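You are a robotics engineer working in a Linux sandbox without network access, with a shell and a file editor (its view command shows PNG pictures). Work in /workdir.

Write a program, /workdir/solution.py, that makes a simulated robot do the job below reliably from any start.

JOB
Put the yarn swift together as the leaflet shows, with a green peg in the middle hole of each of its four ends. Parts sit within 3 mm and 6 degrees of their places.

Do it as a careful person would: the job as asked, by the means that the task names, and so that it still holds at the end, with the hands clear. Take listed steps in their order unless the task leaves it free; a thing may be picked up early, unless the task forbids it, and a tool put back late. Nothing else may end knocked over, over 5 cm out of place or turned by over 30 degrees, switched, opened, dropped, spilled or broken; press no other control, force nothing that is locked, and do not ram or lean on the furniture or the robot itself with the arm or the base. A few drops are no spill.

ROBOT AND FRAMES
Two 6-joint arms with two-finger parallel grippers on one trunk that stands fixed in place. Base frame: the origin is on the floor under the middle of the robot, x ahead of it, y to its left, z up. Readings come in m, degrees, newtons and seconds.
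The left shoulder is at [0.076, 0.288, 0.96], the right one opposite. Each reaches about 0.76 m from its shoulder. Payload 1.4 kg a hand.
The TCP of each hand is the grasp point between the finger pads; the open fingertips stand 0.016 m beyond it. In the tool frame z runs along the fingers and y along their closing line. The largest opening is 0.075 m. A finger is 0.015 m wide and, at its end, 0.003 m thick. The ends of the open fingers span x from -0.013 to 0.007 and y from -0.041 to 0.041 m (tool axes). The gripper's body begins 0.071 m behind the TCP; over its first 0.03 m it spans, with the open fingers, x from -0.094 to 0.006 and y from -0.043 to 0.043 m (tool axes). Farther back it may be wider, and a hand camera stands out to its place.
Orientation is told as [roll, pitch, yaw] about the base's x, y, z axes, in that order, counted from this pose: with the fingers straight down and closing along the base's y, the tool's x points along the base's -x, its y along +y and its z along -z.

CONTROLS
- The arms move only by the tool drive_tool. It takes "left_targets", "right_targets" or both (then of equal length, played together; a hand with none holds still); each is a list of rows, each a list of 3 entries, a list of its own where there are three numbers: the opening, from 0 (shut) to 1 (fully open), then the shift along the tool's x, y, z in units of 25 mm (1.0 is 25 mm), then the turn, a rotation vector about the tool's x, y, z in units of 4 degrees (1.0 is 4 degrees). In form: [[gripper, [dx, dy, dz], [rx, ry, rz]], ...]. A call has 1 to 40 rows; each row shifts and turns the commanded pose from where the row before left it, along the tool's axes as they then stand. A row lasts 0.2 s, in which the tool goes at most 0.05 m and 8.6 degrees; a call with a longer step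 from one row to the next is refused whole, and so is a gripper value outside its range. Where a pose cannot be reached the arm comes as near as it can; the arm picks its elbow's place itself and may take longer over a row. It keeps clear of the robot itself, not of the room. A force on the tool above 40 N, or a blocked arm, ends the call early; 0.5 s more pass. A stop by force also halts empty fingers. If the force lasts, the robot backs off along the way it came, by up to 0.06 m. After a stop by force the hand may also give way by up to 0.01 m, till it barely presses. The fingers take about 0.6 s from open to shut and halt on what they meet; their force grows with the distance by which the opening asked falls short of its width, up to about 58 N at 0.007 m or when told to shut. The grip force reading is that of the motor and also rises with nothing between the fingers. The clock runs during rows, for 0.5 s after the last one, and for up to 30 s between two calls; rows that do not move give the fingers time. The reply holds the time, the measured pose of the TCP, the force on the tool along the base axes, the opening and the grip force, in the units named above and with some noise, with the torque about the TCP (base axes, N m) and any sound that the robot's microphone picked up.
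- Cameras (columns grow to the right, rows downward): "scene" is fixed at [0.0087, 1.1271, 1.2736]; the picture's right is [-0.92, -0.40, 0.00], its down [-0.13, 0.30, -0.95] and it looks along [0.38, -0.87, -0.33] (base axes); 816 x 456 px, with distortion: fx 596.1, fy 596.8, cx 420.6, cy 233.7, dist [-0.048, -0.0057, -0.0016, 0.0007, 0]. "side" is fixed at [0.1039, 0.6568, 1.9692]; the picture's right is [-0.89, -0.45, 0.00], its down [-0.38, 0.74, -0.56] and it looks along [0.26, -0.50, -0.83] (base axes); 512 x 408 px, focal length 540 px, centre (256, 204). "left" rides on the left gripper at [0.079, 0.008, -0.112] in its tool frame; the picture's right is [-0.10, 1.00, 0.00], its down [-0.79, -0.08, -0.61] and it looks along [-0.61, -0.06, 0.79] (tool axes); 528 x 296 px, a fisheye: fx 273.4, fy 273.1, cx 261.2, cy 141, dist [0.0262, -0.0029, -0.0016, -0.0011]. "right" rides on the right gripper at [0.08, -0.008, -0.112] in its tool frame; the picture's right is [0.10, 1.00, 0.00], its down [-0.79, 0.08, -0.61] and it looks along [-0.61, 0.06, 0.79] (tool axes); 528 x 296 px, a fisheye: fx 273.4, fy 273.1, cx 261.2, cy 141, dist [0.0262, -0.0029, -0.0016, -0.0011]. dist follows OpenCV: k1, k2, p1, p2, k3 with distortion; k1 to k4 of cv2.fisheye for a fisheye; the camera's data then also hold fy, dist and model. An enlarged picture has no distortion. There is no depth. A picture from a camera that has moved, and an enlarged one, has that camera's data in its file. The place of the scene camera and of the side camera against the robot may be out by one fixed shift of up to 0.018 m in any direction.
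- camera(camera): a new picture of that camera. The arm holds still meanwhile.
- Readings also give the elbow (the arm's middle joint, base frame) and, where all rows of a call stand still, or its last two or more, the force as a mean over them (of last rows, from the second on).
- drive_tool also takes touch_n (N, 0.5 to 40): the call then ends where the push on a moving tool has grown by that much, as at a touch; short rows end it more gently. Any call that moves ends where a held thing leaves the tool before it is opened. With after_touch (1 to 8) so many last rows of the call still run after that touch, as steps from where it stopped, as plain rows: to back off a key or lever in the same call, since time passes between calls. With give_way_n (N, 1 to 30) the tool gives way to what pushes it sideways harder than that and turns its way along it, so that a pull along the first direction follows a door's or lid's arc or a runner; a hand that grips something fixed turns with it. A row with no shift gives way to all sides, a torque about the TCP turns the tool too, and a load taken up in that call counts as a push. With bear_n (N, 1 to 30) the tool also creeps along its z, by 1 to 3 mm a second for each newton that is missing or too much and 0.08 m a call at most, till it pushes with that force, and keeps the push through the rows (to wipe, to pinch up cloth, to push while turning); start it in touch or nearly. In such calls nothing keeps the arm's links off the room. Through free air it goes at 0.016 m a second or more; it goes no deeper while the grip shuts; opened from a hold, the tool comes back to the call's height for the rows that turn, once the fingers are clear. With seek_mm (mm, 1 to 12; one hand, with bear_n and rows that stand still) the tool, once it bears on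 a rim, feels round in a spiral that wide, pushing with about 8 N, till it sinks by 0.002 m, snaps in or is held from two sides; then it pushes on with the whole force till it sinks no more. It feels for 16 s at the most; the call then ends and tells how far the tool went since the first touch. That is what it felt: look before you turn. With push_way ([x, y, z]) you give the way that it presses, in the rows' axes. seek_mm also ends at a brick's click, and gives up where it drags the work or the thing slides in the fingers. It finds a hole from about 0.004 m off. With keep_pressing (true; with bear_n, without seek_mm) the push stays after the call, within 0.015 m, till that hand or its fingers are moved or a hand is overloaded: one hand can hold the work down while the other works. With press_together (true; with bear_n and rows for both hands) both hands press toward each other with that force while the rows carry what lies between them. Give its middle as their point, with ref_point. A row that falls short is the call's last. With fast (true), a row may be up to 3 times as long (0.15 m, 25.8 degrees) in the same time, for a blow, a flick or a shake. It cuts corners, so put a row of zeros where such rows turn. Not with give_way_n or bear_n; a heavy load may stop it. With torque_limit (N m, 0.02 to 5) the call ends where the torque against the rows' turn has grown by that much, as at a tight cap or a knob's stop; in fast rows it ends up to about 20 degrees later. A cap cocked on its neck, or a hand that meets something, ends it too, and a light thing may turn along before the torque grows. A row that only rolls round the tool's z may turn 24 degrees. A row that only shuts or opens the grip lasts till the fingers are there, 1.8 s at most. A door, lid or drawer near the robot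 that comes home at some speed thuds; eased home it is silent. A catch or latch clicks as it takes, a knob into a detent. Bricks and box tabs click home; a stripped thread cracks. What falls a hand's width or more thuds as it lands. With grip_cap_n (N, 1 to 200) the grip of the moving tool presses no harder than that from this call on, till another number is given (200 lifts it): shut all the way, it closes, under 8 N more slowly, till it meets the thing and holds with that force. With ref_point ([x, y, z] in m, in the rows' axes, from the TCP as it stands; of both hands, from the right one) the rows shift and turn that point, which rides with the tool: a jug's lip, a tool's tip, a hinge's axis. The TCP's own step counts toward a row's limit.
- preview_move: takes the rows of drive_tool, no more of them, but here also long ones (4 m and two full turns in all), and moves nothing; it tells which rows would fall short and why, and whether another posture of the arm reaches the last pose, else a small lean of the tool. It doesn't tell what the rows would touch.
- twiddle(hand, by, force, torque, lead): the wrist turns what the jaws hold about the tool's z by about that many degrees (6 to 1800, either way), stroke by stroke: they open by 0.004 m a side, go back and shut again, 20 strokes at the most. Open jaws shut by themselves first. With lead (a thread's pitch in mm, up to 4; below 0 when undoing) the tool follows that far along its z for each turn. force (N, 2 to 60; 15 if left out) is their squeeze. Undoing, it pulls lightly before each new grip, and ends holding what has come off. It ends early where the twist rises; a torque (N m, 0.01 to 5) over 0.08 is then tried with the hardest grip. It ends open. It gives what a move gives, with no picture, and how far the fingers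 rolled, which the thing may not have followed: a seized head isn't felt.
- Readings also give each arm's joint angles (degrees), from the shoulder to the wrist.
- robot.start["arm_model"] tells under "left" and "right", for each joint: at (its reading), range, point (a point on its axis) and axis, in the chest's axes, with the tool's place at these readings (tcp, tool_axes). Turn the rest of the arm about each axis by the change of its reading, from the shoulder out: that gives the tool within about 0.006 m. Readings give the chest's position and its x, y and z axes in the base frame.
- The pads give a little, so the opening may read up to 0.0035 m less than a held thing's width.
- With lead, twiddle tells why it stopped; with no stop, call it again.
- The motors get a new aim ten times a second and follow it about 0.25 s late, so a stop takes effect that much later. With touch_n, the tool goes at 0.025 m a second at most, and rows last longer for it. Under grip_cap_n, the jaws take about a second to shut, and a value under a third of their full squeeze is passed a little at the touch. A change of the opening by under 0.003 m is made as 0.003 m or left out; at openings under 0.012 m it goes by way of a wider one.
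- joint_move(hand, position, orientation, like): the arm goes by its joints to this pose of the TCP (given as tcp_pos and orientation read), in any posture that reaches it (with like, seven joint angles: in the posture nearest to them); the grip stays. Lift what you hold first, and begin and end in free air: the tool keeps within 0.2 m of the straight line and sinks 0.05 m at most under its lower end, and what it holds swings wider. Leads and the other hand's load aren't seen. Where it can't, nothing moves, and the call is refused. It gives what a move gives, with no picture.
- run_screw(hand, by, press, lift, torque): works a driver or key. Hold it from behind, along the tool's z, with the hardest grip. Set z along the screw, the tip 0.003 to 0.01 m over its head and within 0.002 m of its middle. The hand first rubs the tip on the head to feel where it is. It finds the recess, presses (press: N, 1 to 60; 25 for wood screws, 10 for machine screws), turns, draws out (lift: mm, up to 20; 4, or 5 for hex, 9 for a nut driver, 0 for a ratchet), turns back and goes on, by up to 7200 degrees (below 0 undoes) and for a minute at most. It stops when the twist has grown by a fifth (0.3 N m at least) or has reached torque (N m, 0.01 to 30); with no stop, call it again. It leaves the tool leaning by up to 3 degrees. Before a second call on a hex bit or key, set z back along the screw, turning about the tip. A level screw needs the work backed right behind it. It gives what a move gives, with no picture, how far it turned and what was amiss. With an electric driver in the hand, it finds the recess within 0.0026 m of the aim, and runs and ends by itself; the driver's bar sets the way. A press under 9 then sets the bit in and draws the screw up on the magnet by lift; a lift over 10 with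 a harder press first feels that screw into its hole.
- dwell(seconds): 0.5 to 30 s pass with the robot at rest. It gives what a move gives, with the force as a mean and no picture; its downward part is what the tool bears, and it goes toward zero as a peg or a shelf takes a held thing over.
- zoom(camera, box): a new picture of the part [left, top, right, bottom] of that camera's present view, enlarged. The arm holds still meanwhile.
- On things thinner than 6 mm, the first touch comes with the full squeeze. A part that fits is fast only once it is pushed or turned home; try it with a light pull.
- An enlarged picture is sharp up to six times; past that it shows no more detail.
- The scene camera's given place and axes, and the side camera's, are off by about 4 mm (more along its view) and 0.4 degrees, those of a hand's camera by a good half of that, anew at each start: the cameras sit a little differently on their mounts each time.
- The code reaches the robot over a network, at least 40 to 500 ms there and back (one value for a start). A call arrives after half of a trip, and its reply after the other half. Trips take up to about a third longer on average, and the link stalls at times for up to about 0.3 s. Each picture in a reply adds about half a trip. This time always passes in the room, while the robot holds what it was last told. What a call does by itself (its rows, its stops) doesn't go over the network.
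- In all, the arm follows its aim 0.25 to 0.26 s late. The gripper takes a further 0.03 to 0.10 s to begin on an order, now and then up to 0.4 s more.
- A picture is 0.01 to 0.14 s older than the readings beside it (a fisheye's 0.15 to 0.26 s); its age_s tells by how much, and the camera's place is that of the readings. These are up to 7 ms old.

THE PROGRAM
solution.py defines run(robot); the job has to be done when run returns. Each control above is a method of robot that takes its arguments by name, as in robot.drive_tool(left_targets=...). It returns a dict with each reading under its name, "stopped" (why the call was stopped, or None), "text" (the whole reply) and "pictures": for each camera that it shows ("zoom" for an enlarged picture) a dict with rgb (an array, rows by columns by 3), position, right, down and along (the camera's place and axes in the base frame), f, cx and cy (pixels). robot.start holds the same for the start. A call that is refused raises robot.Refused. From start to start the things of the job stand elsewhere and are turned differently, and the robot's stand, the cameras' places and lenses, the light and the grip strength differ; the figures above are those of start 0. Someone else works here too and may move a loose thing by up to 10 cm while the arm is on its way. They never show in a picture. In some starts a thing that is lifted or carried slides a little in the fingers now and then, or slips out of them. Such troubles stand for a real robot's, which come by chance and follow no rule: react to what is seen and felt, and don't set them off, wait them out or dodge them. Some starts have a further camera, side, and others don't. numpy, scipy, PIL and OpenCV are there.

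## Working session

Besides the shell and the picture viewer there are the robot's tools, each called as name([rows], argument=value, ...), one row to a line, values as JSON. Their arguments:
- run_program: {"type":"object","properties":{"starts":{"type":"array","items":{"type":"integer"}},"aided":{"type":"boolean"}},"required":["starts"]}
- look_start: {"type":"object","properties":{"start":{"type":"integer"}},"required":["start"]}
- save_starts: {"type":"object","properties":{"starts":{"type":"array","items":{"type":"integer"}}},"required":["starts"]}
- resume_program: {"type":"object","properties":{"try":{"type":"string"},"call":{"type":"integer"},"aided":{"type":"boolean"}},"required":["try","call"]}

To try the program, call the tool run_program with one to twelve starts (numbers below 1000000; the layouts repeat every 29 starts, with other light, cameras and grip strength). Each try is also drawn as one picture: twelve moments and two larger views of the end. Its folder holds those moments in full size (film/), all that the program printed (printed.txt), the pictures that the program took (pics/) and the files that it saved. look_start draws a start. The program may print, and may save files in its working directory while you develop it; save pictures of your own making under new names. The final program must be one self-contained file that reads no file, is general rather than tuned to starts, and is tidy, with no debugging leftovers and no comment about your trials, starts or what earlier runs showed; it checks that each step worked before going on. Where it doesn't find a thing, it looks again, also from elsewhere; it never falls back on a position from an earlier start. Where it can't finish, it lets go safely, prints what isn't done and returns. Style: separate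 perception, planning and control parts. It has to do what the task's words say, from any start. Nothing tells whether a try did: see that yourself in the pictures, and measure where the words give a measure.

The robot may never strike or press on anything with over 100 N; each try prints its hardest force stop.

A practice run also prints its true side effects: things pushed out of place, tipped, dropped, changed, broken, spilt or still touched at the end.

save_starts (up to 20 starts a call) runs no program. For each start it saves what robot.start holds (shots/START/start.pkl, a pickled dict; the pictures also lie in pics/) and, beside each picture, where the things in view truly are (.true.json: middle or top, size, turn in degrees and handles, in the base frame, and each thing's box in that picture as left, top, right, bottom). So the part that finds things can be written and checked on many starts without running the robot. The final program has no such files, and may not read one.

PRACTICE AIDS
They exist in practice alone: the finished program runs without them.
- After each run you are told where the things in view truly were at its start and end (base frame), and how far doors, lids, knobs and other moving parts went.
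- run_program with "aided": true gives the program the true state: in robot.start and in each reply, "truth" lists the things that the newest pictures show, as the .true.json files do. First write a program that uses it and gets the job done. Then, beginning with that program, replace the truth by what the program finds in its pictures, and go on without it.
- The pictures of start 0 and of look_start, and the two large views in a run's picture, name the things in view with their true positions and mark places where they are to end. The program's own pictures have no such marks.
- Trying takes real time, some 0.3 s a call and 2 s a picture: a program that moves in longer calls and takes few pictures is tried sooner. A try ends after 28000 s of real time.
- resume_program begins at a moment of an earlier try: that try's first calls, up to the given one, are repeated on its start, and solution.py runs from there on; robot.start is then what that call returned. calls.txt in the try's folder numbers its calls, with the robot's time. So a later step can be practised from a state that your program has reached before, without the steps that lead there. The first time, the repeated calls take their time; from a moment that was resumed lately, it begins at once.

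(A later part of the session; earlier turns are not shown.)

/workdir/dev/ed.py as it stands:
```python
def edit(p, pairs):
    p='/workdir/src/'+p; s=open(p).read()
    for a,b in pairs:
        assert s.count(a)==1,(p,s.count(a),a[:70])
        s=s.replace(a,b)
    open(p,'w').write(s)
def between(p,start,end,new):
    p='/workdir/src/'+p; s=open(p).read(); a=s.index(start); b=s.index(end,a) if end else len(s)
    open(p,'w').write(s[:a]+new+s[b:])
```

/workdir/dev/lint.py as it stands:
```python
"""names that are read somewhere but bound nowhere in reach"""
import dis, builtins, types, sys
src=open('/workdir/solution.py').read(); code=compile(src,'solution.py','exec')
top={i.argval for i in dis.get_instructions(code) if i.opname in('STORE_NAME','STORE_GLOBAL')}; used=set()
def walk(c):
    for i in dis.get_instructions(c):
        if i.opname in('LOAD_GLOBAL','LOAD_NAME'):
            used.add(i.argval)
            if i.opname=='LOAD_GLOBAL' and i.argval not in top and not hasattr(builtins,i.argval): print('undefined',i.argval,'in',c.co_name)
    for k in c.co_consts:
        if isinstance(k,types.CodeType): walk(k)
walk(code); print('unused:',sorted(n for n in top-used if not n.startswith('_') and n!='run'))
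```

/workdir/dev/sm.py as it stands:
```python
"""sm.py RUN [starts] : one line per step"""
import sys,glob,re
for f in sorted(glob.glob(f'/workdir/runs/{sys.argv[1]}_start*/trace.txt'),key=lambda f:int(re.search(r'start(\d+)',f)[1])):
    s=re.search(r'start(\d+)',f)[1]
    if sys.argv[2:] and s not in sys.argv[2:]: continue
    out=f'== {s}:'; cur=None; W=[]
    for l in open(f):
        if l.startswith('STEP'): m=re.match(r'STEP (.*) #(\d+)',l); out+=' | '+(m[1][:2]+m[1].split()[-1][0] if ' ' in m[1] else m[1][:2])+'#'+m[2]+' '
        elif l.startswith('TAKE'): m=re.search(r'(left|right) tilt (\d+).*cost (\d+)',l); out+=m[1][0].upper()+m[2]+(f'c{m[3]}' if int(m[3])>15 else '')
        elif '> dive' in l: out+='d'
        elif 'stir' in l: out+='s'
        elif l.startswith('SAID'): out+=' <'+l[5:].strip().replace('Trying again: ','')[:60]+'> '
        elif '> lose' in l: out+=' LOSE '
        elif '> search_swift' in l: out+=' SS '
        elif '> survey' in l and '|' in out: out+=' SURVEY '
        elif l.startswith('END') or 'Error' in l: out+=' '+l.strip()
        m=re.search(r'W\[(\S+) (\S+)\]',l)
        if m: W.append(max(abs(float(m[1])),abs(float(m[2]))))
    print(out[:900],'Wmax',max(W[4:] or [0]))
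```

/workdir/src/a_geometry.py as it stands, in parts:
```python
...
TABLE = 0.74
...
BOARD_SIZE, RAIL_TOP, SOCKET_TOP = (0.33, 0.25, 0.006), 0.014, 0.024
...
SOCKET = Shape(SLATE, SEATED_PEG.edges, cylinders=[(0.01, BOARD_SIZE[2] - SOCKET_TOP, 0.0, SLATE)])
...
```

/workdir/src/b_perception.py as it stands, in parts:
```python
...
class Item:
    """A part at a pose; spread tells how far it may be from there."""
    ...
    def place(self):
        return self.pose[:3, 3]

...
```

```bash
cd /workdir; sed -n 290,560p src/e_job.py
```

```text
        if plan:
            return self.take(name, plan, lift=not started)
        drag = plan_drag(self.arms, scene, name)
        if not drag:
            raise Unfinished(f"the {name} is out of reach")
        self.drag(name, drag)

    # ---- fitting

    def measure(self, step, close=True):
        """The held part's misfit, from one picture that shows both the part and its seat."""
        view = WIDE_VIEW
        if close and step.name in PEGS:
            around = carry(self.seat(step), corners((-0.04, -0.04, 0), (0.04, 0.04, 0)))
            view = self.hand.view_of(np.r_[around, carry(self.hand.pose @ self.load.pose, [(0, 0, PEG_LENGTH + 0.005)])])
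        for view in (view, WIDE_VIEW):
            seen = self.watch_load(view)
            if step.name in seen and seen & self.hosts(step):
                return Misfit.of(self.scene.things[step.name], self.seat(step))
        if step.name in seen:
            raise SwiftLost("the swift is not where it was")
        raise Mishap(f"the {step.name} cannot be made out between the fingers")

    def approach(self, step):
        """Brings the held part near its seat, to where the camera has a free view of the pin or hole."""
        load, scene = self.load, self.scene
        shape = scene.things[step.name].shape
        load.plan.seat_spin = best_spin(self.hand.arm, self.seats(step), load.plan.grip, grips_for(shape)[1],
                                        scene.besides(step.name))[1]
        if step.name in PEGS:
            self.travel(self.tool_at(self.level_seat(step), step.gate + PEG_LENGTH + 0.015))
            return self.measure(step, close=False)
        poses = [self.tool_at(self.seat(step), step.gate + 0.025) @ shift(y=aside)
                 for aside in ((0.04, -0.04) if step.gate else (0.0,))]
        self.travel(max(poses, key=lambda pose: min(self.hand.arm.margin(pose), 1000 * nearest_gap(
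            carry(pose @ load.pose, shape.edges["point"]), scene.besides(step.name, *BOARDS, *scene.built)))))
        return self.measure(step)

    def hover(self, step, aim, misfit):
        """Brings the held part to rest just over its gate, with its leading end at the aim."""
        for count in range(20):
            height = misfit.height - step.gate
            off = np.linalg.norm(misfit.miss - aim)
            if 0.0015 < height < 0.007 and off < 0.0006 + 0.0001 * count and max(misfit.lean, misfit.twist) < 1.5:
                return
            goal = max(0.0045, 0.25 * height, min(0.012, 0.5 * off))
            self.hand.nudge(shift(*aim) @ self.tool_at(self.level_seat(step), step.gate + goal), pace=0.013)
            misfit = self.measure(step)
        raise Mishap(f"the hand did not come to rest over the {step.name}'s place")

    def dive(self, step, aim):
        """Lowers the hovering part and coaxes it down the bevel; returns how it stands then."""
        push, goal, touching, stalled, last = aim, -0.004, False, 0, np.inf
        for _ in range(8):
            self.hand.nudge(shift(*push) @ self.tool_at(self.seat(step), step.gate + goal), pace=0.015, touching=touching)
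            if stalled:
                self.hand.stir(0.001 + 0.0015 * stalled)
            misfit = self.measure(step)
            height, off = misfit.height - step.gate, misfit.miss - aim
            touching, on_flat = height < 0.0012, height > -0.0005
            stalled, last = (stalled + 1) * (touching and height > last - 0.0003), height
            if height < -0.0055 or on_flat and (stalled or np.linalg.norm(off) > 0.002) or stalled > 2:
                break
            push, goal = (push - off, height - 0.005) if touching else (aim, -0.004)
        return misfit

    def thread(self, step, misfit):
        """Gets the held part started on the pin or in its hole."""
        aim = np.zeros(2)
        for _ in range(10):
            self.hover(step, aim, misfit)
            misfit = self.dive(step, aim)
            height, off = misfit.height - step.gate, np.linalg.norm(misfit.miss)
            if height < -0.0055:
                return
            if -0.0005 < height < 0.0012:   # on the flat, so it is farther off than the bevel is wide
                aim = 0.7 * aim - 0.6 * unit(misfit.miss) * max(0.0, PIN_BEVEL + 0.0005 - off)
            self.hand.nudge(raised(self.hand.pose, 0.009 - min(height, 0.0)), touching=height < 0.0012)
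            misfit = self.measure(step)
        raise Unfinished(f"the {step.name} would not go in")

    def sink(self, step):
        """Lowers the held part the rest of the way along the pin and presses it home."""
        height = Misfit.of(self.scene.things[step.name], self.seat(step)).height
        for _ in range(8):
            self.hand.nudge(self.tool_at(self.seat(step), max(height - 0.022, -0.003)), touching=True)
            if height < 0.019:
                self.hand.press(self.seat(step)[:3, 3], 3.5)
            height = self.measure(step).height
            if height < 0.002:
                return

    def plug_in(self, step):
        """Lowers a peg into its hole by small steps, and turns the arms square with it.

        An arm tips at a light touch; if it sprang back from far down, it would shake the other pegs out.
        """
        scene, stalls = self.scene, 0
        for count in range(80):
            misfit = self.measure(step)
            above = Misfit.of(scene.things[step.name], self.level_seat(step)).height
            gap, tipped = misfit.height - step.gate, misfit.height - above
            if misfit.height < 0.0022 and tipped < 0.0007 and abs(scene.spin) < 1.5:
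                return
            lined_up = np.linalg.norm(misfit.miss) < (0.0007 + 0.00002 * count if gap > 0.0005 else 0.0015)
            stalls = (stalls + 1) * (tipped > 0.0009 and misfit.height > 0.0022)
            if gap > 0.0035 or gap > -0.0004 and not (lined_up and misfit.lean < 2):
                goal = step.gate + max(0.002, 0.25 * gap)
            elif stalls:
                goal = above if tipped < 0.002 else misfit.height - 0.0008
            elif gap > -0.002:
                goal = min(above, step.gate) - 0.0011
            else:
                goal = max(0.001, above - 0.003)
            wiggle = (-1)**stalls * min(0.0005 * max(stalls - 1, 0), 0.002)
            seat = self.level_seat(step, -np.clip(scene.spin, -5, 5) * (gap < -0.006)) @ shift(wiggle)
            self.hand.nudge(self.tool_at(seat, goal), pace=0.013 if gap > 0.0035 else 0.003)
        raise Unfinished(f"the {step.name} would not go in")

    def deliver(self, step):
        """Fits the held part, lets go of it and checks that it sits."""
        scene, name = self.scene, step.name
        if not step.gate:
            return self.set_down(self.seat(step))
        misfit = None if self.is_started(step) else self.approach(step)
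        try:
            if name in PEGS:
                self.plug_in(step)
            else:
                if misfit:
                    self.thread(step, misfit)
                self.sink(step)
        except Mishap:
            if not self.is_started(step):   # once it is in, pulling it out again could upset the swift
                raise
        self.let_go()
        scene.built[name] = scene.built.get(step.host, np.eye(4)) @ step.place
        self.inspect([step], self.look(unsure=[name]))

    def is_started(self, step):
        """Whether the part is on the pin or in its hole."""
        misfit = Misfit.of(self.scene.things[step.name], self.seat(step))
        return misfit.height < step.gate - 0.004 and misfit.height > -0.004 and np.linalg.norm(misfit.miss) < 0.005

    def sits(self, step):
        item, seat = self.scene.things[step.name], self.seat(step)
        misfit = Misfit.of(item, seat)
        if not step.gate:
            return abs(misfit.height) < 0.004 and np.linalg.norm(misfit.miss) < 0.01 and misfit.lean < 3
        off, sight = item.place - seat[:3, 3], unit(item.place - (self.hand.pose @ self.hand.mount)[:3, 3])
        return np.linalg.norm(off - 0.5 * (off @ sight) * sight) < 0.0027 and misfit.lean < 4.5

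    def inspect(self, steps, seen=frozenset()):
        """Looks at parts that should be in place, unless they were just seen there; strikes off those that are not."""
        scene, astray = self.scene, {}

        def unproven(steps, seen):
            shown = [step for step in steps if step.name in seen and seen & self.hosts(step) - {step.name}]
            astray.update({step.name: scene.things[step.name] for step in shown})
            return [step for step in steps if step not in shown or not self.sits(step)]

        steps = unproven(steps, seen)
        if steps:
            self.hand.wait(3.0)
            for seen in itertools.islice(self.views_of_swift(unsure=[step.name for step in steps]), 3):
                steps = unproven(steps, seen)
                if not steps:
                    break
        for step in steps:
            self.lose(step.name, scene.things[step.name].place)
            if step.name in astray:
                scene.things[step.name] = astray[step.name]

    def recover(self):
        """After a mishap: notes a part that has left the fingers, and gets the hand clear."""
        hand, load = self.hand, self.load
        if load and not self.holds():
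            self.load = None
            self.lose(load.name, (hand.pose @ load.pose)[:3, 3])
            hand.set_opening(load.plan.grip.opening)
        hand.move(raised(hand.pose, max(0.0, TABLE + 0.16 - hand.pose[2, 3])), pace=0.012)

    def perform(self, step):
        """Goes on with a part from however things stand, until it is in its place."""
        name, scene, swift_lost = step.name, self.scene, False
        for _ in range(12):
            try:
                if swift_lost:
                    self.search_swift()
                    swift_lost = False
                if not self.load:
                    if name in self.missing():
                        self.search(name)
                    if name in scene.built or not step.gate and self.sits(step):
                        return
                    self.fetch(step)
                if self.load:
                    self.deliver(step)
            except Mishap as mishap:
                print(f"Trying again: {mishap}.")
                swift_lost |= isinstance(mishap, SwiftLost)
                self.recover()
        raise Unfinished(f"the {name} does not sit in its place")

    # ---- the leaflet's steps

    def peg_steps(self):
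        """The pegs, nearest first, each with a hole, farthest from their board first."""
        scene, things = self.scene, self.scene.things
        rack = np.mean([things[name].place for name in PEGS], axis=0)
        holes = [(arm, shift(way * PEG_HOLE, 0, BAR_HEIGHT / 2)) for arm in ARMS for way in (-1, 1)]
        holes.sort(key=lambda hole: -np.linalg.norm((scene.place_of(hole[0]) @ hole[1])[:3, 3] - rack))
        pegs = sorted(PEGS, key=lambda name: np.linalg.norm(things[name].place - scene.swift[:3, 3]))
        return [Step(name, hole, arm, TENON_LENGTH) for name, (arm, hole) in zip(pegs, holes)]

    def set_base(self):
        scene = self.scene
        scene.swift = plan_site(self.arms, scene)
        self.perform(Step("base", np.eye(4), None, 0.0))
        base = scene.things["base"]
        scene.swift = level(*base.place[:2], TABLE + BAR_HEIGHT / 2, yaw_of(base.pose))
        scene.built["base"] = np.eye(4)

    def build(self):
        scene = self.scene
        if not scene.built:
            for side in SIDES:
                self.use(side)
            self.survey(least=4)
            self.set_base()
        self.perform(Step("cross foot", turn("z", 90), None, PIN_TOP))
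        self.perform(Step("disc", shift(z=DISC_SEAT), None, PIN_TOP - BAR_HEIGHT / 2))
        self.perform(Step("lower arm", shift(z=ARM_SEAT), None, PIN_TOP - ARM_SEAT + BAR_HEIGHT / 2))
        self.perform(Step("upper arm", turn("z", 90), "lower arm", PIN_TOP - ARM_SEAT))
        steps = self.steps = getattr(self, "steps", None) or self.peg_steps()
        for _ in range(6):
            for step in steps:
                self.perform(step)
            self.inspect(steps)
            if abs(scene.spin) > 3:
                scene.built.pop(steps[-1].name, None)
            if all(name in scene.built for name in PEGS):
                return
        raise Unfinished("the pegs do not stay in their places")

    def withdraw(self):
        """Puts back whatever the hand still holds, and parks it."""
        if self.load:
            self.travel(raised(self.load.origin, 0.03))
            self.hand.nudge(self.load.origin)
            self.let_go()
        self.park()


def run(robot):
    builder = Builder(robot)
    try:
        builder.build()
        print("The yarn swift is together.")
    except (Unfinished, Mishap, robot.Refused) as reason:
        print(f"Not finished: {reason}.")
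    try:
        builder.withdraw()
    except (Mishap, robot.Refused) as reason:
        print(f"The hands are not parked: {reason}.")
```

run_program(starts=[1,3,4,5,7,8,11,13], aided=true)

```text
start 1: the program crashed; ended at 296 s after 196 calls; force stops 0; side effects: swift peg is still touched; picture: runs/034_start1/film.png
truly, at the start (base frame, m): swift base middle [0.441, -0.059, 0.77], turned 149.0 degrees; dark cross foot middle [0.459, 0.229, 0.763], turned 2.0 degrees; bearing disc middle [0.55, -0.354, 0.752], turned -74.0 degrees; swift arm middle [0.539, 0.32, 0.763], turned 6.0 degrees; swift arm middle [0.453, 0.388, 0.763], turned 2.0 degrees; green yarn peg middle [0.354, -0.231, 0.798], turned -98.0 degrees; green yarn peg middle [0.34, -0.33, 0.798], turned -98.0 degrees; green yarn peg middle [0.453, -0.245, 0.798], turned -98.0 degrees; green yarn peg middle [0.439, -0.344, 0.798], turned -98.0 degrees; swift peg board middle [0.444, -0.305, 0.752], turned -98.0 degrees; swift bar board middle [0.456, 0.309, 0.747], turned -88.0 degrees; closet door middle [0.327, -0.716, 1.056], slid to 0.88 (shut 0.0, open 0.88)
truly, at the end (base frame, m): swift base middle [0.417, -0.021, 0.77], turned 104.0 degrees; dark cross foot middle [0.417, -0.021, 0.749], turned 14.0 degrees; bearing disc middle [0.417, -0.021, 0.764], turned -44.0 degrees; swift arm middle [0.417, -0.022, 0.779], turned -77.0 degrees; swift arm middle [0.417, -0.022, 0.779], turned 13.0 degrees; green yarn peg middle [0.354, -0.232, 0.798], turned -97.0 degrees; green yarn peg middle [0.34, -0.33, 0.798], turned -98.0 degrees; green yarn peg middle [0.453, -0.245, 0.798], turned -98.0 degrees; green yarn peg middle [0.439, -0.344, 0.798], turned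 -98.0 degrees; swift peg board middle [0.444, -0.305, 0.752], turned -98.0 degrees; swift bar board middle [0.456, 0.309, 0.747], turned -88.0 degrees
truly, parts that move: closet door slides from 0 (shut) to 880 (open) mm: 880 at the start, 880 to 880 on the way, 880 at the end
Traceback (most recent call last):
  File "solution.py", line 2207, in run
    try: _run(wrapped)
         ~~~~^^^^^^^^^
  File "solution.py", line 2106, in run
    builder.build()
    ~~~~~~~~~~~~~^^
  File "solution.py", line 2086, in build
    self.perform(step)
    ~~~~~~~~~~~~^^^^^^
  File "solution.py", line 2151, in outer
    out = inner(self, *a, **k)
  File "solution.py", line 2044, in perform
    self.fetch(step)
    ~~~~~~~~~~^^^^^^
  File "solution.py", line 1850, in fetch
    return self.take(name, plan, lift=not started)
           ~~~~~~~~~^^^^^^^^^^^^^^^^^^^^^^^^^^^^^^
  File "solution.py", line 2151, in outer
    out = inner(self, *a, **k)
  File "solution.py", line 1783, in take
    scene.sockets += [Item(SOCKET, item.pose)] * (item.place[2] < TABLE + SOCKET_TOP + 0.005)
                     ~~~~~~~~~~~~~~~~~~~~~~~~~~^~~~~~~~~~~~~~~~~~~~~~~~~~~~~~~~~~~~~~~~~~~~~~
TypeError: can't multiply sequence by non-int of type 'numpy.bool'

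start 3: the program crashed; ended at 328 s after 203 calls; force stops 0; side effects: swift peg is still touched; picture: runs/034_start3/film.png
truly, at the start (base frame, m): swift base middle [0.546, 0.168, 0.77], turned 5.0 degrees; dark cross foot middle [0.529, 0.28, 0.763], turned 5.0 degrees; bearing disc middle [0.647, -0.143, 0.752], turned -78.0 degrees; swift arm middle [0.522, 0.36, 0.763], turned 5.0 degrees; swift arm middle [0.514, 0.44, 0.763], turned 5.0 degrees; green yarn peg middle [0.406, -0.197, 0.798], turned -80.0 degrees; green yarn peg middle [0.423, -0.295, 0.798], turned -80.0 degrees; green yarn peg middle [0.505, -0.18, 0.798], turned -80.0 degrees; green yarn peg middle [0.522, -0.278, 0.798], turned -80.0 degrees; closet door middle [0.377, -0.666, 1.056], slid to 0.88 (shut 0.0, open 0.88); swift peg board middle [0.515, -0.239, 0.752], turned -80.0 degrees; swift bar board middle [0.522, 0.36, 0.747], turned -85.0 degrees
truly, at the end (base frame, m): swift base middle [0.466, 0.032, 0.77], turned 0.0 degrees; dark cross foot middle [0.466, 0.032, 0.749], turned -90.0 degrees; bearing disc middle [0.466, 0.032, 0.764], turned -49.0 degrees; swift arm middle [0.467, 0.032, 0.779], turned 0.0 degrees; swift arm middle [0.467, 0.032, 0.779], turned -90.0 degrees; green yarn peg middle [0.406, -0.197, 0.798], turned -80.0 degrees; green yarn peg middle [0.423, -0.295, 0.798], turned -80.0 degrees; green yarn peg middle [0.505, -0.18, 0.798], turned -81.0 degrees; green yarn peg middle [0.522, -0.278, 0.798], turned -80.0 degrees; swift peg board middle [0.515, -0.239, 0.752], turned -80.0 degrees; letter e block middle [0.553, -0.205, 0.519], turned -90.0 degrees; red locking wedge middle [0.553, -0.285, 0.524], turned -90.0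 degrees; letter l block middle [0.625, -0.205, 0.519], turned -90.0 degrees; letter c block middle [0.625, -0.285, 0.519], turned -90.0 degrees; second type board middle [0.625, -0.245, 0.504], turned -90.0 degrees; brown mouthpiece cap middle [0.55, -0.387, 0.524], turned -90.0 degrees
truly, parts that move: closet door slides from 0 (shut) to 880 (open) mm: 880 at the start, 880 to 880 on the way, 880 at the end
Trying again: the disc is not where it was.
Traceback (most recent call last):
  File "solution.py", line 2207, in run
    try: _run(wrapped)
         ~~~~^^^^^^^^^
  File "solution.py", line 2106, in run
    builder.build()
    ~~~~~~~~~~~~~^^
  File "solution.py", line 2086, in build
    self.perform(step)
    ~~~~~~~~~~~~^^^^^^
  File "solution.py", line 2151, in outer
    out = inner(self, *a, **k)
  File "solution.py", line 2044, in perform
    self.fetch(step)
    ~~~~~~~~~~^^^^^^
  File "solution.py", line 1850, in fetch
    return self.take(name, plan, lift=not started)
           ~~~~~~~~~^^^^^^^^^^^^^^^^^^^^^^^^^^^^^^
  File "solution.py", line 2151, in outer
    out = inner(self, *a, **k)
  File "solution.py", line 1783, in take
    scene.sockets += [Item(SOCKET, item.pose)] * (item.place[2] < TABLE + SOCKET_TOP + 0.005)
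                     ~~~~~~~~~~~~~~~~~~~~~~~~~~^~~~~~~~~~~~~~~~~~~~~~~~~~~~~~~~~~~~~~~~~~~~~~
TypeError: can't multiply sequence by non-int of type 'numpy.bool'

start 4: the program crashed; ended at 343 s after 203 calls; force stops 0; side effects: swift peg is still touched; picture: runs/034_start4/film.png
truly, at the start (base frame, m): swift base middle [0.535, 0.044, 0.77], turned 62.0 degrees; dark cross foot middle [0.581, 0.25, 0.763], turned 6.0 degrees; bearing disc middle [0.692, -0.359, 0.752], turned -99.0 degrees; swift arm middle [0.572, 0.329, 0.763], turned 6.0 degrees; swift arm middle [0.563, 0.409, 0.763], turned 6.0 degrees; green yarn peg middle [0.448, -0.261, 0.798], turned -89.0 degrees; green yarn peg middle [0.45, -0.361, 0.798], turned -89.0 degrees; green yarn peg middle [0.548, -0.26, 0.798], turned -89.0 degrees; green yarn peg middle [0.55, -0.36, 0.798], turned -89.0 degrees; closet door middle [0.427, -0.716, 1.056], slid to 0.88 (shut 0.0, open 0.88); swift bar board middle [0.572, 0.329, 0.747], turned -84.0 degrees; swift peg board middle [0.549, -0.32, 0.752], turned -89.0 degrees
truly, at the end (base frame, m): swift base middle [0.511, -0.044, 0.77], turned 1.0 degrees; dark cross foot middle [0.511, -0.044, 0.749], turned -90.0 degrees; bearing disc middle [0.511, -0.043, 0.764], turned -83.0 degrees; swift arm middle [0.511, -0.044, 0.779], turned 1.0 degrees; swift arm middle [0.511, -0.044, 0.779], turned -89.0 degrees; green yarn peg middle [0.448, -0.261, 0.798], turned -89.0 degrees; green yarn peg middle [0.45, -0.361, 0.798], turned -89.0 degrees; green yarn peg middle [0.548, -0.259, 0.798], turned -90.0 degrees; green yarn peg middle [0.55, -0.36, 0.798], turned -89.0 degrees; swift peg board middle [0.549,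 -0.32, 0.752], turned -89.0 degrees; yarn swift leaflet middle [0.883, -0.073, 0.873], turned -77.0 degrees; swift bar board middle [0.572, 0.329, 0.747], turned -84.0 degrees
truly, parts that move: closet door slides from 0 (shut) to 880 (open) mm: 880 at the start, 880 to 880 on the way, 880 at the end
Trying again: the base is not where it was.
Traceback (most recent call last):
  File "solution.py", line 2207, in run
    try: _run(wrapped)
         ~~~~^^^^^^^^^
  File "solution.py", line 2106, in run
    builder.build()
    ~~~~~~~~~~~~~^^
  File "solution.py", line 2086, in build
    self.perform(step)
    ~~~~~~~~~~~~^^^^^^
  File "solution.py", line 2151, in outer
    out = inner(self, *a, **k)
  File "solution.py", line 2044, in perform
    self.fetch(step)
    ~~~~~~~~~~^^^^^^
  File "solution.py", line 1850, in fetch
    return self.take(name, plan, lift=not started)
           ~~~~~~~~~^^^^^^^^^^^^^^^^^^^^^^^^^^^^^^
  File "solution.py", line 2151, in outer
    out = inner(self, *a, **k)
  File "solution.py", line 1783, in take
    scene.sockets += [Item(SOCKET, item.pose)] * (item.place[2] < TABLE + SOCKET_TOP + 0.005)
                     ~~~~~~~~~~~~~~~~~~~~~~~~~~^~~~~~~~~~~~~~~~~~~~~~~~~~~~~~~~~~~~~~~~~~~~~~
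TypeError: can't multiply sequence by non-int of type 'numpy.bool'

start 5: the program crashed; ended at 394 s after 242 calls; force stops 0; side effects: swift peg is still touched; picture: runs/034_start5/film.png
truly, at the start (base frame, m): swift base middle [0.483, -0.217, 0.77], turned -175.0 degrees; dark cross foot middle [0.481, 0.141, 0.763], turned -7.0 degrees; bearing disc middle [0.76, -0.444, 0.746], turned 76.0 degrees; swift arm middle [0.491, 0.221, 0.763], turned -7.0 degrees; swift arm middle [0.5, 0.3, 0.763], turned -7.0 degrees; green yarn peg middle [0.396, -0.332, 0.798], turned -93.0 degrees; green yarn peg middle [0.39, -0.432, 0.798], turned -93.0 degrees; green yarn peg middle [0.496, -0.338, 0.798], turned -93.0 degrees; green yarn peg middle [0.49, -0.437, 0.798], turned -93.0 degrees; swift peg board middle [0.492, -0.398, 0.752], turned -93.0 degrees; swift bar board middle [0.491, 0.221, 0.747], turned -97.0 degrees; closet door middle [0.377, -0.816, 1.056], slid to 0.88 (shut 0.0, open 0.88)
truly, at the end (base frame, m): swift base middle [0.433, -0.062, 0.77], turned -165.0 degrees; dark cross foot middle [0.433, -0.062, 0.749], turned -75.0 degrees; bearing disc middle [0.433, -0.062, 0.764], turned 134.0 degrees; swift arm middle [0.433, -0.062, 0.779], turned 15.0 degrees; swift arm middle [0.433, -0.062, 0.779], turned -75.0 degrees; green yarn peg middle [0.396, -0.331, 0.798], turned -94.0 degrees; green yarn peg middle [0.39, -0.432, 0.798], turned -93.0 degrees; green yarn peg middle [0.496, -0.338, 0.798], turned -93.0 degrees; green yarn peg middle [0.49, -0.437, 0.798], turned -93.0 degrees; swift peg board middle [0.492, -0.397, 0.752], turned -93.0 degrees; swift bar board middle [0.491, 0.221, 0.747], turned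 -97.0 degrees
truly, parts that move: closet door slides from 0 (shut) to 880 (open) mm: 880 at the start, 880 to 880 on the way, 880 at the end
Trying again: the base is not where it was.
Traceback (most recent call last):
  File "solution.py", line 2207, in run
    try: _run(wrapped)
         ~~~~^^^^^^^^^
  File "solution.py", line 2106, in run
    builder.build()
    ~~~~~~~~~~~~~^^
  File "solution.py", line 2086, in build
    self.perform(step)
    ~~~~~~~~~~~~^^^^^^
  File "solution.py", line 2151, in outer
    out = inner(self, *a, **k)
  File "solution.py", line 2044, in perform
    self.fetch(step)
    ~~~~~~~~~~^^^^^^
  File "solution.py", line 1850, in fetch
    return self.take(name, plan, lift=not started)
           ~~~~~~~~~^^^^^^^^^^^^^^^^^^^^^^^^^^^^^^
  File "solution.py", line 2151, in outer
    out = inner(self, *a, **k)
  File "solution.py", line 1783, in take
    scene.sockets += [Item(SOCKET, item.pose)] * (item.place[2] < TABLE + SOCKET_TOP + 0.005)
                     ~~~~~~~~~~~~~~~~~~~~~~~~~~^~~~~~~~~~~~~~~~~~~~~~~~~~~~~~~~~~~~~~~~~~~~~~
TypeError: can't multiply sequence by non-int of type 'numpy.bool'

start 7: the program crashed; ended at 246 s after 155 calls; force stops 0; side effects: swift peg is still touched; picture: runs/034_start7/film.png
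truly, at the start (base frame, m): swift base middle [0.494, 0.075, 0.77], turned 46.0 degrees; dark cross foot middle [0.4, 0.28, 0.763], turned 5.0 degrees; bearing disc middle [0.521, -0.293, 0.752], turned 179.0 degrees; swift arm middle [0.393, 0.36, 0.763], turned 5.0 degrees; swift arm middle [0.385, 0.44, 0.763], turned 5.0 degrees; green yarn peg middle [0.315, -0.208, 0.798], turned -87.0 degrees; green yarn peg middle [0.32, -0.308, 0.798], turned -87.0 degrees; green yarn peg middle [0.415, -0.203, 0.798], turned -87.0 degrees; green yarn peg middle [0.42, -0.303, 0.798], turned -87.0 degrees; swift peg board middle [0.418, -0.263, 0.752], turned -87.0 degrees; swift bar board middle [0.393, 0.36, 0.747], turned -85.0 degrees; yarn swift leaflet middle [0.723, 0.026, 0.873], turned -87.0 degrees
truly, at the end (base frame, m): swift base middle [0.359, 0.01, 0.77], turned 30.0 degrees; dark cross foot middle [0.359, 0.01, 0.749], turned -60.0 degrees; bearing disc middle [0.359, 0.011, 0.764], turned -149.0 degrees; swift arm middle [0.359, 0.01, 0.779], turned 30.0 degrees; swift arm middle [0.359, 0.01, 0.779], turned -60.0 degrees; green yarn peg middle [0.315, -0.208, 0.798], turned -87.0 degrees; green yarn peg middle [0.32, -0.308, 0.798], turned -87.0 degrees; green yarn peg middle [0.415, -0.203, 0.798], turned -88.0 degrees; green yarn peg middle [0.42, -0.303, 0.798], turned -87.0 degrees; swift peg board middle [0.418, -0.263, 0.752], turned -87.0 degrees; swift bar board middle [0.393, 0.36, 0.747], turned -85.0 degrees; yarn swift leaflet middle [0.723, 0.026, 0.873], turned -87.0 degrees
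truly, parts that move: closet door slides from 0 (shut) to 880 (open) mm: 880 at the start, 880 to 880 on the way, 880 at the end
Traceback (most recent call last):
  File "solution.py", line 2207, in run
    try: _run(wrapped)
         ~~~~^^^^^^^^^
  File "solution.py", line 2106, in run
    builder.build()
    ~~~~~~~~~~~~~^^
  File "solution.py", line 2086, in build
    self.perform(step)
    ~~~~~~~~~~~~^^^^^^
  File "solution.py", line 2151, in outer
    out = inner(self, *a, **k)
  File "solution.py", line 2044, in perform
    self.fetch(step)
    ~~~~~~~~~~^^^^^^
  File "solution.py", line 1850, in fetch
    return self.take(name, plan, lift=not started)
           ~~~~~~~~~^^^^^^^^^^^^^^^^^^^^^^^^^^^^^^
  File "solution.py", line 2151, in outer
    out = inner(self, *a, **k)
  File "solution.py", line 1783, in take
    scene.sockets += [Item(SOCKET, item.pose)] * (item.place[2] < TABLE + SOCKET_TOP + 0.005)
                     ~~~~~~~~~~~~~~~~~~~~~~~~~~^~~~~~~~~~~~~~~~~~~~~~~~~~~~~~~~~~~~~~~~~~~~~~
TypeError: can't multiply sequence by non-int of type 'numpy.bool'

start 8: the program crashed; ended at 252 s after 140 calls; force stops 0; side effects: swift peg is still touched; picture: runs/034_start8/film.png
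truly, at the start (base frame, m): swift base middle [0.379, 0.008, 0.77], turned 123.0 degrees; dark cross foot middle [0.405, 0.315, 0.763], turned -7.0 degrees; bearing disc middle [0.521, -0.159, 0.752], turned 141.0 degrees; swift arm middle [0.415, 0.395, 0.763], turned -7.0 degrees; swift arm middle [0.424, 0.474, 0.763], turned -7.0 degrees; green yarn peg middle [0.312, -0.198, 0.798], turned -95.0 degrees; green yarn peg middle [0.303, -0.297, 0.798], turned -95.0 degrees; green yarn peg middle [0.411, -0.207, 0.798], turned -95.0 degrees; green yarn peg middle [0.402, -0.306, 0.798], turned -95.0 degrees; swift peg board middle [0.406, -0.266, 0.752], turned -95.0 degrees; swift bar board middle [0.415, 0.395, 0.747], turned -97.0 degrees
truly, at the end (base frame, m): swift base middle [0.379, 0.009, 0.77], turned 123.0 degrees; dark cross foot middle [0.379, 0.009, 0.749], turned 33.0 degrees; bearing disc middle [0.38, 0.009, 0.764], turned 174.0 degrees; swift arm middle [0.38, 0.009, 0.779], turned -57.0 degrees; swift arm middle [0.38, 0.008, 0.779], turned 33.0 degrees; green yarn peg middle [0.312, -0.198, 0.798], turned -95.0 degrees; green yarn peg middle [0.303, -0.297, 0.798], turned -95.0 degrees; green yarn peg middle [0.411, -0.207, 0.798], turned -95.0 degrees; green yarn peg middle [0.402, -0.306, 0.798], turned -95.0 degrees; swift peg board middle [0.406, -0.266, 0.752], turned -95.0 degrees; swift bar board middle [0.415, 0.395, 0.747], turned -97.0 degrees
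truly, parts that move: closet door slides from 0 (shut) to 880 (open) mm: 880 at the start, 880 to 880 on the way, 880 at the end
Traceback (most recent call last):
  File "solution.py", line 2207, in run
    try: _run(wrapped)
         ~~~~^^^^^^^^^
  File "solution.py", line 2106, in run
    builder.build()
    ~~~~~~~~~~~~~^^
  File "solution.py", line 2086, in build
    self.perform(step)
    ~~~~~~~~~~~~^^^^^^
  File "solution.py", line 2151, in outer
    out = inner(self, *a, **k)
  File "solution.py", line 2044, in perform
    self.fetch(step)
    ~~~~~~~~~~^^^^^^
  File "solution.py", line 1850, in fetch
    return self.take(name, plan, lift=not started)
           ~~~~~~~~~^^^^^^^^^^^^^^^^^^^^^^^^^^^^^^
  File "solution.py", line 2151, in outer
    out = inner(self, *a, **k)
  File "solution.py", line 1783, in take
    scene.sockets += [Item(SOCKET, item.pose)] * (item.place[2] < TABLE + SOCKET_TOP + 0.005)
                     ~~~~~~~~~~~~~~~~~~~~~~~~~~^~~~~~~~~~~~~~~~~~~~~~~~~~~~~~~~~~~~~~~~~~~~~~
TypeError: can't multiply sequence by non-int of type 'numpy.bool'

start 11: the program crashed; ended at 450 s after 245 calls; force stops 0; side effects: swift peg is still touched; picture: runs/034_start11/film.png
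truly, at the start (base frame, m): swift base middle [0.575, -0.043, 0.77], turned -118.0 degrees; dark cross foot middle [0.569, 0.204, 0.763], turned 4.0 degrees; bearing disc middle [0.775, -0.391, 0.746], turned 41.0 degrees; swift arm middle [0.563, 0.283, 0.763], turned 4.0 degrees; swift arm middle [0.558, 0.363, 0.763], turned 4.0 degrees; green yarn peg middle [0.442, -0.311, 0.798], turned -92.0 degrees; green yarn peg middle [0.439, -0.411, 0.798], turned -92.0 degrees; green yarn peg middle [0.542, -0.315, 0.798], turned -92.0 degrees; green yarn peg middle [0.539, -0.415, 0.798], turned -92.0 degrees; closet door middle [0.427, -0.766, 1.056], slid to 0.88 (shut 0.0, open 0.88); swift bar board middle [0.563, 0.283, 0.747], turned -86.0 degrees; swift peg board middle [0.54, -0.375, 0.752], turned -92.0 degrees
truly, at the end (base frame, m): swift base middle [0.496, -0.037, 0.77], turned -165.0 degrees; dark cross foot middle [0.497, -0.037, 0.749], turned -75.0 degrees; bearing disc middle [0.497, -0.037, 0.764], turned 108.0 degrees; swift arm middle [0.497, -0.037, 0.779], turned 14.0 degrees; swift arm middle [0.497, -0.037, 0.779], turned -76.0 degrees; green yarn peg middle [0.442, -0.312, 0.798], turned -92.0 degrees; green yarn peg middle [0.439, -0.411, 0.798], turned -92.0 degrees; green yarn peg middle [0.542, -0.315, 0.798], turned -92.0 degrees; green yarn peg middle [0.539, -0.415, 0.798], turned -92.0 degrees; swift peg board middle [0.54, -0.375, 0.752], turned -92.0 degrees; swift bar board middle [0.563, 0.283, 0.747], turned -86.0 degrees
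truly, parts that move: closet door slides from 0 (shut) to 880 (open) mm: 880 at the start, 880 to 880 on the way, 880 at the end
Trying again: the left hand was stopped (stopped in row 5 (left hand): the held thing left the tool; the commanded pose is now the measured one).
Traceback (most recent call last):
  File "solution.py", line 2207, in run
    try: _run(wrapped)
         ~~~~^^^^^^^^^
  File "solution.py", line 2106, in run
    builder.build()
    ~~~~~~~~~~~~~^^
  File "solution.py", line 2086, in build
    self.perform(step)
    ~~~~~~~~~~~~^^^^^^
  File "solution.py", line 2151, in outer
    out = inner(self, *a, **k)
  File "solution.py", line 2044, in perform
    self.fetch(step)
    ~~~~~~~~~~^^^^^^
  File "solution.py", line 1850, in fetch
    return self.take(name, plan, lift=not started)
           ~~~~~~~~~^^^^^^^^^^^^^^^^^^^^^^^^^^^^^^
  File "solution.py", line 2151, in outer
    out = inner(self, *a, **k)
  File "solution.py", line 1783, in take
    scene.sockets += [Item(SOCKET, item.pose)] * (item.place[2] < TABLE + SOCKET_TOP + 0.005)
                     ~~~~~~~~~~~~~~~~~~~~~~~~~~^~~~~~~~~~~~~~~~~~~~~~~~~~~~~~~~~~~~~~~~~~~~~~
TypeError: can't multiply sequence by non-int of type 'numpy.bool'

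start 13: the program crashed; ended at 225 s after 146 calls; force stops 0; side effects: swift peg is still touched; picture: runs/034_start13/film.png
truly, at the start (base frame, m): swift base middle [0.446, 0.01, 0.77], turned 0.0 degrees; dark cross foot middle [0.488, 0.238, 0.763], turned 2.0 degrees; bearing disc middle [0.609, -0.168, 0.749], turned -88.0 degrees; swift arm middle [0.469, 0.337, 0.763], turned -173.0 degrees; swift arm middle [0.483, 0.398, 0.763], turned 2.0 degrees; green yarn peg middle [0.417, -0.242, 0.798], turned -93.0 degrees; green yarn peg middle [0.412, -0.342, 0.798], turned -93.0 degrees; green yarn peg middle [0.517, -0.247, 0.798], turned -93.0 degrees; green yarn peg middle [0.512, -0.347, 0.798], turned -93.0 degrees; closet door middle [0.377, -0.716, 1.056], slid to 0.88 (shut 0.0, open 0.88); swift bar board middle [0.486, 0.318, 0.747], turned -88.0 degrees; swift peg board middle [0.514, -0.307, 0.752], turned -93.0 degrees
truly, at the end (base frame, m): swift base middle [0.448, 0.013, 0.77], turned 0.0 degrees; dark cross foot middle [0.448, 0.013, 0.749], turned -90.0 degrees; bearing disc middle [0.448, 0.013, 0.764], turned -59.0 degrees; swift arm middle [0.448, 0.013, 0.779], turned -180.0 degrees; swift arm middle [0.449, 0.013, 0.779], turned -90.0 degrees; green yarn peg middle [0.418, -0.242, 0.798], turned -91.0 degrees; green yarn peg middle [0.412, -0.342, 0.798], turned -93.0 degrees; green yarn peg middle [0.517, -0.247, 0.798], turned -93.0 degrees; green yarn peg middle [0.512, -0.347, 0.798], turned -93.0 degrees; swift peg board middle [0.514, -0.307, 0.752], turned -93.0 degrees; swift bar board middle [0.486, 0.318, 0.747], turned -89.0 degrees
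truly, parts that move: closet door slides from 0 (shut) to 880 (open) mm: 880 at the start, 880 to 880 on the way, 880 at the end
Traceback (most recent call last):
  File "solution.py", line 2207, in run
    try: _run(wrapped)
         ~~~~^^^^^^^^^
  File "solution.py", line 2106, in run
    builder.build()
    ~~~~~~~~~~~~~^^
  File "solution.py", line 2086, in build
    self.perform(step)
    ~~~~~~~~~~~~^^^^^^
  File "solution.py", line 2151, in outer
    out = inner(self, *a, **k)
  File "solution.py", line 2044, in perform
    self.fetch(step)
    ~~~~~~~~~~^^^^^^
  File "solution.py", line 1850, in fetch
    return self.take(name, plan, lift=not started)
           ~~~~~~~~~^^^^^^^^^^^^^^^^^^^^^^^^^^^^^^
  File "solution.py", line 2151, in outer
    out = inner(self, *a, **k)
  File "solution.py", line 1783, in take
    scene.sockets += [Item(SOCKET, item.pose)] * (item.place[2] < TABLE + SOCKET_TOP + 0.005)
                     ~~~~~~~~~~~~~~~~~~~~~~~~~~^~~~~~~~~~~~~~~~~~~~~~~~~~~~~~~~~~~~~~~~~~~~~~
TypeError: can't multiply sequence by non-int of type 'numpy.bool'
```

```bash
cd /workdir/dev; python3 - <<'E'
from ed import *
edit('e_job.py',[("""            scene.sockets += [Item(SOCKET, item.pose)] * (item.place[2] < TABLE + SOCKET_TOP + 0.005)
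""","""            if item.place[2] < TABLE + SOCKET_TOP + 0.005:
                scene.sockets.append(Item(SOCKET, item.pose))
""")])
E
cd ..; ./build.sh; python3 dev/lint.py; python3 dev/sm.py 034; cat dev/z_debug.py; cat dev/resume.py
```

```text
unused: []
== 1: | ba#15 L15 | crf#51 L25ds | di#103 R15c21d | loa#132 L15d | upa#158 L25ds | thp#187 R20 TypeError: can't multiply sequence by non-int of type 'numpy.bool' END real 443s cpu 35s calls 196 Wmax 10.0
== 3: | ba#15 L15 | crf#35 L25d | di#71 R47c19L15c20 LOSE  <the disc is not where it was.> L28c27d | loa#133 L15d | upa#160 L25d | sep#194 R42 TypeError: can't multiply sequence by non-int of type 'numpy.bool' END real 450s cpu 44s calls 203 Wmax 4.0
== 4: | ba#21 R25 LOSE  <the base is not where it was.> R35c39 | crf#47 L35d | di#82 R47c25R22c22d | loa#136 L25dss | upa#168 L35d | fop#194 R35 TypeError: can't multiply sequence by non-int of type 'numpy.bool' END real 481s cpu 43s calls 203 Wmax 4.0
== 5: | ba#21 R15 LOSE  <the base is not where it was.> R15 | crf#49 L15dsd | di#93  LOSE R47R15c20d | loa#157 L25d | upa#195 L15d | thp#231 R20 TypeError: can't multiply sequence by non-int of type 'numpy.bool' END real 530s cpu 49s calls 242 Wmax 4.0
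== 7: | ba#12 R25 | crf#32 L15d | di#61 R15c21d | loa#90 L15d | upa#120 L15d | sep#146 R20 TypeError: can't multiply sequence by non-int of type 'numpy.bool' END real 348s cpu 34s calls 155 Wmax 7.0
== 8: | ba#12  | crf#12 L15d | di#43 R15c20d | loa#74 L15ds | upa#105 L15d | fip#131 R20 TypeError: can't multiply sequence by non-int of type 'numpy.bool' END real 335s cpu 28s calls 140 Wmax 5.0
== 11: | ba#21 R25 | crf#42 L25 <the left hand was stopped (stopped in row 5 (left hand): the>  LOSE L25d | di#85  LOSE R47c43R15c21d | loa#148 L25dsd | upa#197 L25ds | sep#236 R28 TypeError: can't multiply sequence by non-int of type 'numpy.bool' END real 635s cpu 51s calls 245 Wmax 6.0
== 13: | ba#12  | crf#12 L15d | di#48 R28c22d | loa#79 L15d | upa#107 L15d | sep#137 R35 TypeError: can't multiply sequence by non-int of type 'numpy.bool' END real 329s cpu 32s calls 146 Wmax 4.0


# ---- development tracing (not part of the final program)
import pickle as _pickle, time as _time, traceback as _tb, io as _io, base64 as _b64, zlib as _zl
_LOG = open("trace.txt", "w")
_REC, _LOOKS = [], {}
_STATE = dict(call=0, t=0.0, last={})
def _p(*a): print(*a, file=_LOG, flush=True)
def _f(v, n=1): return "[" + " ".join(f"{x:.{n}f}" for x in np.ravel(v)) + "]"
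def _d(a, b):
    e = untwist(inverse(a) @ b); return _f(e[:3] * 1000) + _f(np.degrees(e[3:]))
class _Robot:
    def __init__(self, robot): self._r, self.start, self.Refused = robot, robot.start, robot.Refused
    def __getattr__(self, name):
        def call(**kw):
            r = getattr(self._r, name)(**kw)
            _STATE["call"] += 1; _STATE["t"] = r.get("time_s", _STATE["t"]); _STATE["last"] = r
            keep = {k: v for k, v in r.items() if k not in ("pictures", "text", "arm_model")}
            keep["pictures"] = {c: {k: v for k, v in p.items() if k != "rgb"} for c, p in (r.get("pictures") or {}).items()}
            _REC.append((name, kw, keep))
            for line in r.get("text", "").splitlines():
                if "sound" in line or "heard" in line or "stopped" in line or "short" in line: _p("   !!", _STATE["call"], line[:200])
            return r
        return call
def _dumps(obj):
    names = {id(v): k for k, v in globals().items() if isinstance(v, Shape) or isinstance(v, type) and v.__module__ == Shape.__module__}
    class P(_pickle.Pickler):
        def persistent_id(s, o): return "robot" if isinstance(o, _Robot) else names.get(id(o))
    f = _io.BytesIO(); P(f, 4).dump(obj); return _zl.compress(f.getvalue())
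def _loads(blob, robot):
    class U(_pickle.Unpickler):
        def persistent_load(s, k): return robot if k == "robot" else globals()[k]
    return U(_io.BytesIO(_zl.decompress(blob))).load()
def _wrap(cls, name, before=None, after=None):
    inner = getattr(cls, name)
    def outer(self, *a, **k):
        if before: before(self, *a, **k)
        out = inner(self, *a, **k)
        if after: after(self, out, *a, **k)
        return out
    setattr(cls, name, outer)
_SHORT = {"one board": "B1", "other board": "B2", "base": "ba", "cross foot": "ft", "lower arm": "lo", "upper arm": "up", "disc": "di",
          "first peg": "p1", "second peg": "p2", "third peg": "p3", "fourth peg": "p4"}
_TRUE = {"base": "swift base", "cross foot": "dark cross foot", "disc": "bearing disc", "lower arm": "swift arm", "upper arm": "swift arm"}
def _off(name, item):
    c = [t["centre"][:2] for t in _STATE["last"].get("truth") or [] if t["name"].endswith(_TRUE.get(name) or ("yarn peg" if "peg" in name else "board"))]
    return min((item.place[:2] - np.array(x) for x in c), key=np.linalg.norm) * 1000 if c else None
def _mis(self, step):
    m = Misfit.of(self.scene.things[step.name], self.seat(step))
    return f"h{1000 * m.height:.1f} m{_f(1000 * (turn('z', 180 - yaw_of(self.hand.pose))[:2, :2] @ m.miss))} l{m.lean:.1f} t{m.twist:.1f}"
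def _looked(self, seen, *a, **k):
    th, step = self.scene.things, _STATE.get("step")
    s = " ".join(f"{_SHORT.get(n, n)}{min(99, th[n].support * 100):.0f}" for n in th if n in seen)
    offs = [o for o in (_off(n, th[n]) for n in seen) if o is not None]
    if offs: s += " W" + _f(np.median(offs, axis=0), 0)
    if step and step.name in seen and self.scene.swift is not None:
        if self.load or k.get("unsure"): s += " " + _mis(self, step)
        if self.load and step.name in PEGS: s += f" above{1000 * Misfit.of(th[step.name], self.level_seat(step)).height:.1f}"
        if self.load and apart(self.load.pose, inverse(self.load.plan.grip.tool))[1] > 2.5: s += " hand" + _d(inverse(self.load.plan.grip.tool), self.load.pose)
        if not self.load and not k.get("unsure") and "plan" in _STATE: s += " grasp" + _d(th[step.name].pose, self.hand.pose @ inverse(_STATE["plan"].grip.tool))
    if "lower arm" in self.scene.built and abs(self.scene.spin) > 1: s += f" spin{self.scene.spin:.1f}"
    if k.get("swift_lost"): s += " SWIFT" + _f(self.scene.swift[:2, 3], 3) + f"y{yaw_of(self.scene.swift):.0f}"
    if k.get("missing"):
        s += "\n      " + " ".join(f"{_SHORT[n]}{_f(th[n].place, 3)}y{yaw_of(th[n].pose):.0f}l{lean_of(th[n].pose):.1f}" for n in k["missing"] if n in th)
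    _p(f"  #{_STATE['call']} {self.hand.side[0]} {s}")
def _looking(self, *a, **k): _LOOKS[_STATE["call"] + 1] = _dumps((self, a, k, _STATE.get("step")))
_wrap(Workplace, "look", before=_looking, after=_looked)
def _taking(self, name, plan, *a, **k):
    _STATE["plan"] = plan
    _p(f"TAKE {name} #{_STATE['call']} t={_STATE['t']} {plan.side} tilt {lean_of(plan.grip.tool):.0f} x{plan.grip.tool[0,3]*1000:.0f} spins {plan.spin} {plan.seat_spin} cost {plan.cost:.0f} at {_f(self.scene.things[name].place, 3)}")
_wrap(Builder, "take", before=_taking)
def _performing(self, step):
    _STATE.update(step=step); _STATE.pop("plan", None)
    if step.name not in self.scene.built:
        _LOOKS[-_STATE["call"]] = _dumps((self, (), {}, step))
        _p(f"STEP {step.name} #{_STATE['call']} seat {_f(self.seat(step)[:3,3],3)} yaw {yaw_of(self.seat(step)):.0f} errors", *[_f(a.errors[:6]) + _f(a.errors[9:12], 0) for a in self.arms])
_wrap(Builder, "perform", before=_performing)
for _n in ("search", "search_swift", "survey", "dive", "sink", "plug_in", "let_go", "recover", "lose", "drag", "set_down"):
    _wrap(Builder, _n, before=lambda self, *a, _n=_n, **k: _p("   >", _n, *[_f(1000 * (x[:3, 3] if x.ndim == 2 else x)) if isinstance(x, np.ndarray) else _f(1000 * x.way) + _f(lean_of(x.tool)) if isinstance(x, Drag) else x for x in a if not isinstance(x, Step)]))
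_wrap(Hand, "stir", after=lambda self, out, r: _p(f"    stir {1000 * r:.1f}"))
_wrap(Hand, "press", after=lambda self, out, point, force: _p(f"    press {force:.0f}"))
_wrap(Hand, "nudge", after=lambda self, out, *a, **k: _p(f"     nudge err{_f((self.pose - a[0])[:3, 3] * 1000)} lag{_f(self.lag[:3] * 1000)} F{_f(_STATE['last'][self.side + '_force'], 0)} w{self.opening*1000:.1f}"))
_wrap(Hand, "set_opening", after=lambda self, out, o: _p(f"     jaw {o*1000:.0f} -> {self.opening*1000:.1f}"))
def print(*a, _print=print, **k):
    _print(*a, **k)
    if "file" not in k: _p("SAID", *a)
_run, _RESUME = run, None
def run(robot):
    t0 = _time.time(); wrapped = _Robot(robot)
    if _RESUME:
        state = _loads(_b64.b64decode(_RESUME), wrapped)[0]
        Builder.__init__ = lambda self, robot: vars(self).update(vars(state))
        for h in state.hands.values(): vars(h).setdefault("trail", np.zeros(6))
    try: _run(wrapped)
    except Exception:
        _p(_tb.format_exc()); raise
    finally:
        _p(f"END real {_time.time() - t0:.0f}s cpu {_time.process_time():.0f}s calls {_STATE['call']}")
        _pickle.dump(dict(start=robot.start, calls=_REC, looks=_LOOKS), open("rec.pkl", "wb"))
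"""resume.py RUNFOLDER CALL : builds solution.py so that it goes on from the state after that call of the run (a step's start, or the call before a look)"""
import sys, pickle, base64, subprocess
L=pickle.load(open(f'/workdir/runs/{sys.argv[1]}/rec.pkl','rb'))['looks']; n=int(sys.argv[2])
subprocess.run('/workdir/build.sh')
open('/workdir/solution.py','a').write('_RESUME = %r\n'%base64.b64encode(L[-n] if -n in L else L[n+1]).decode())
```

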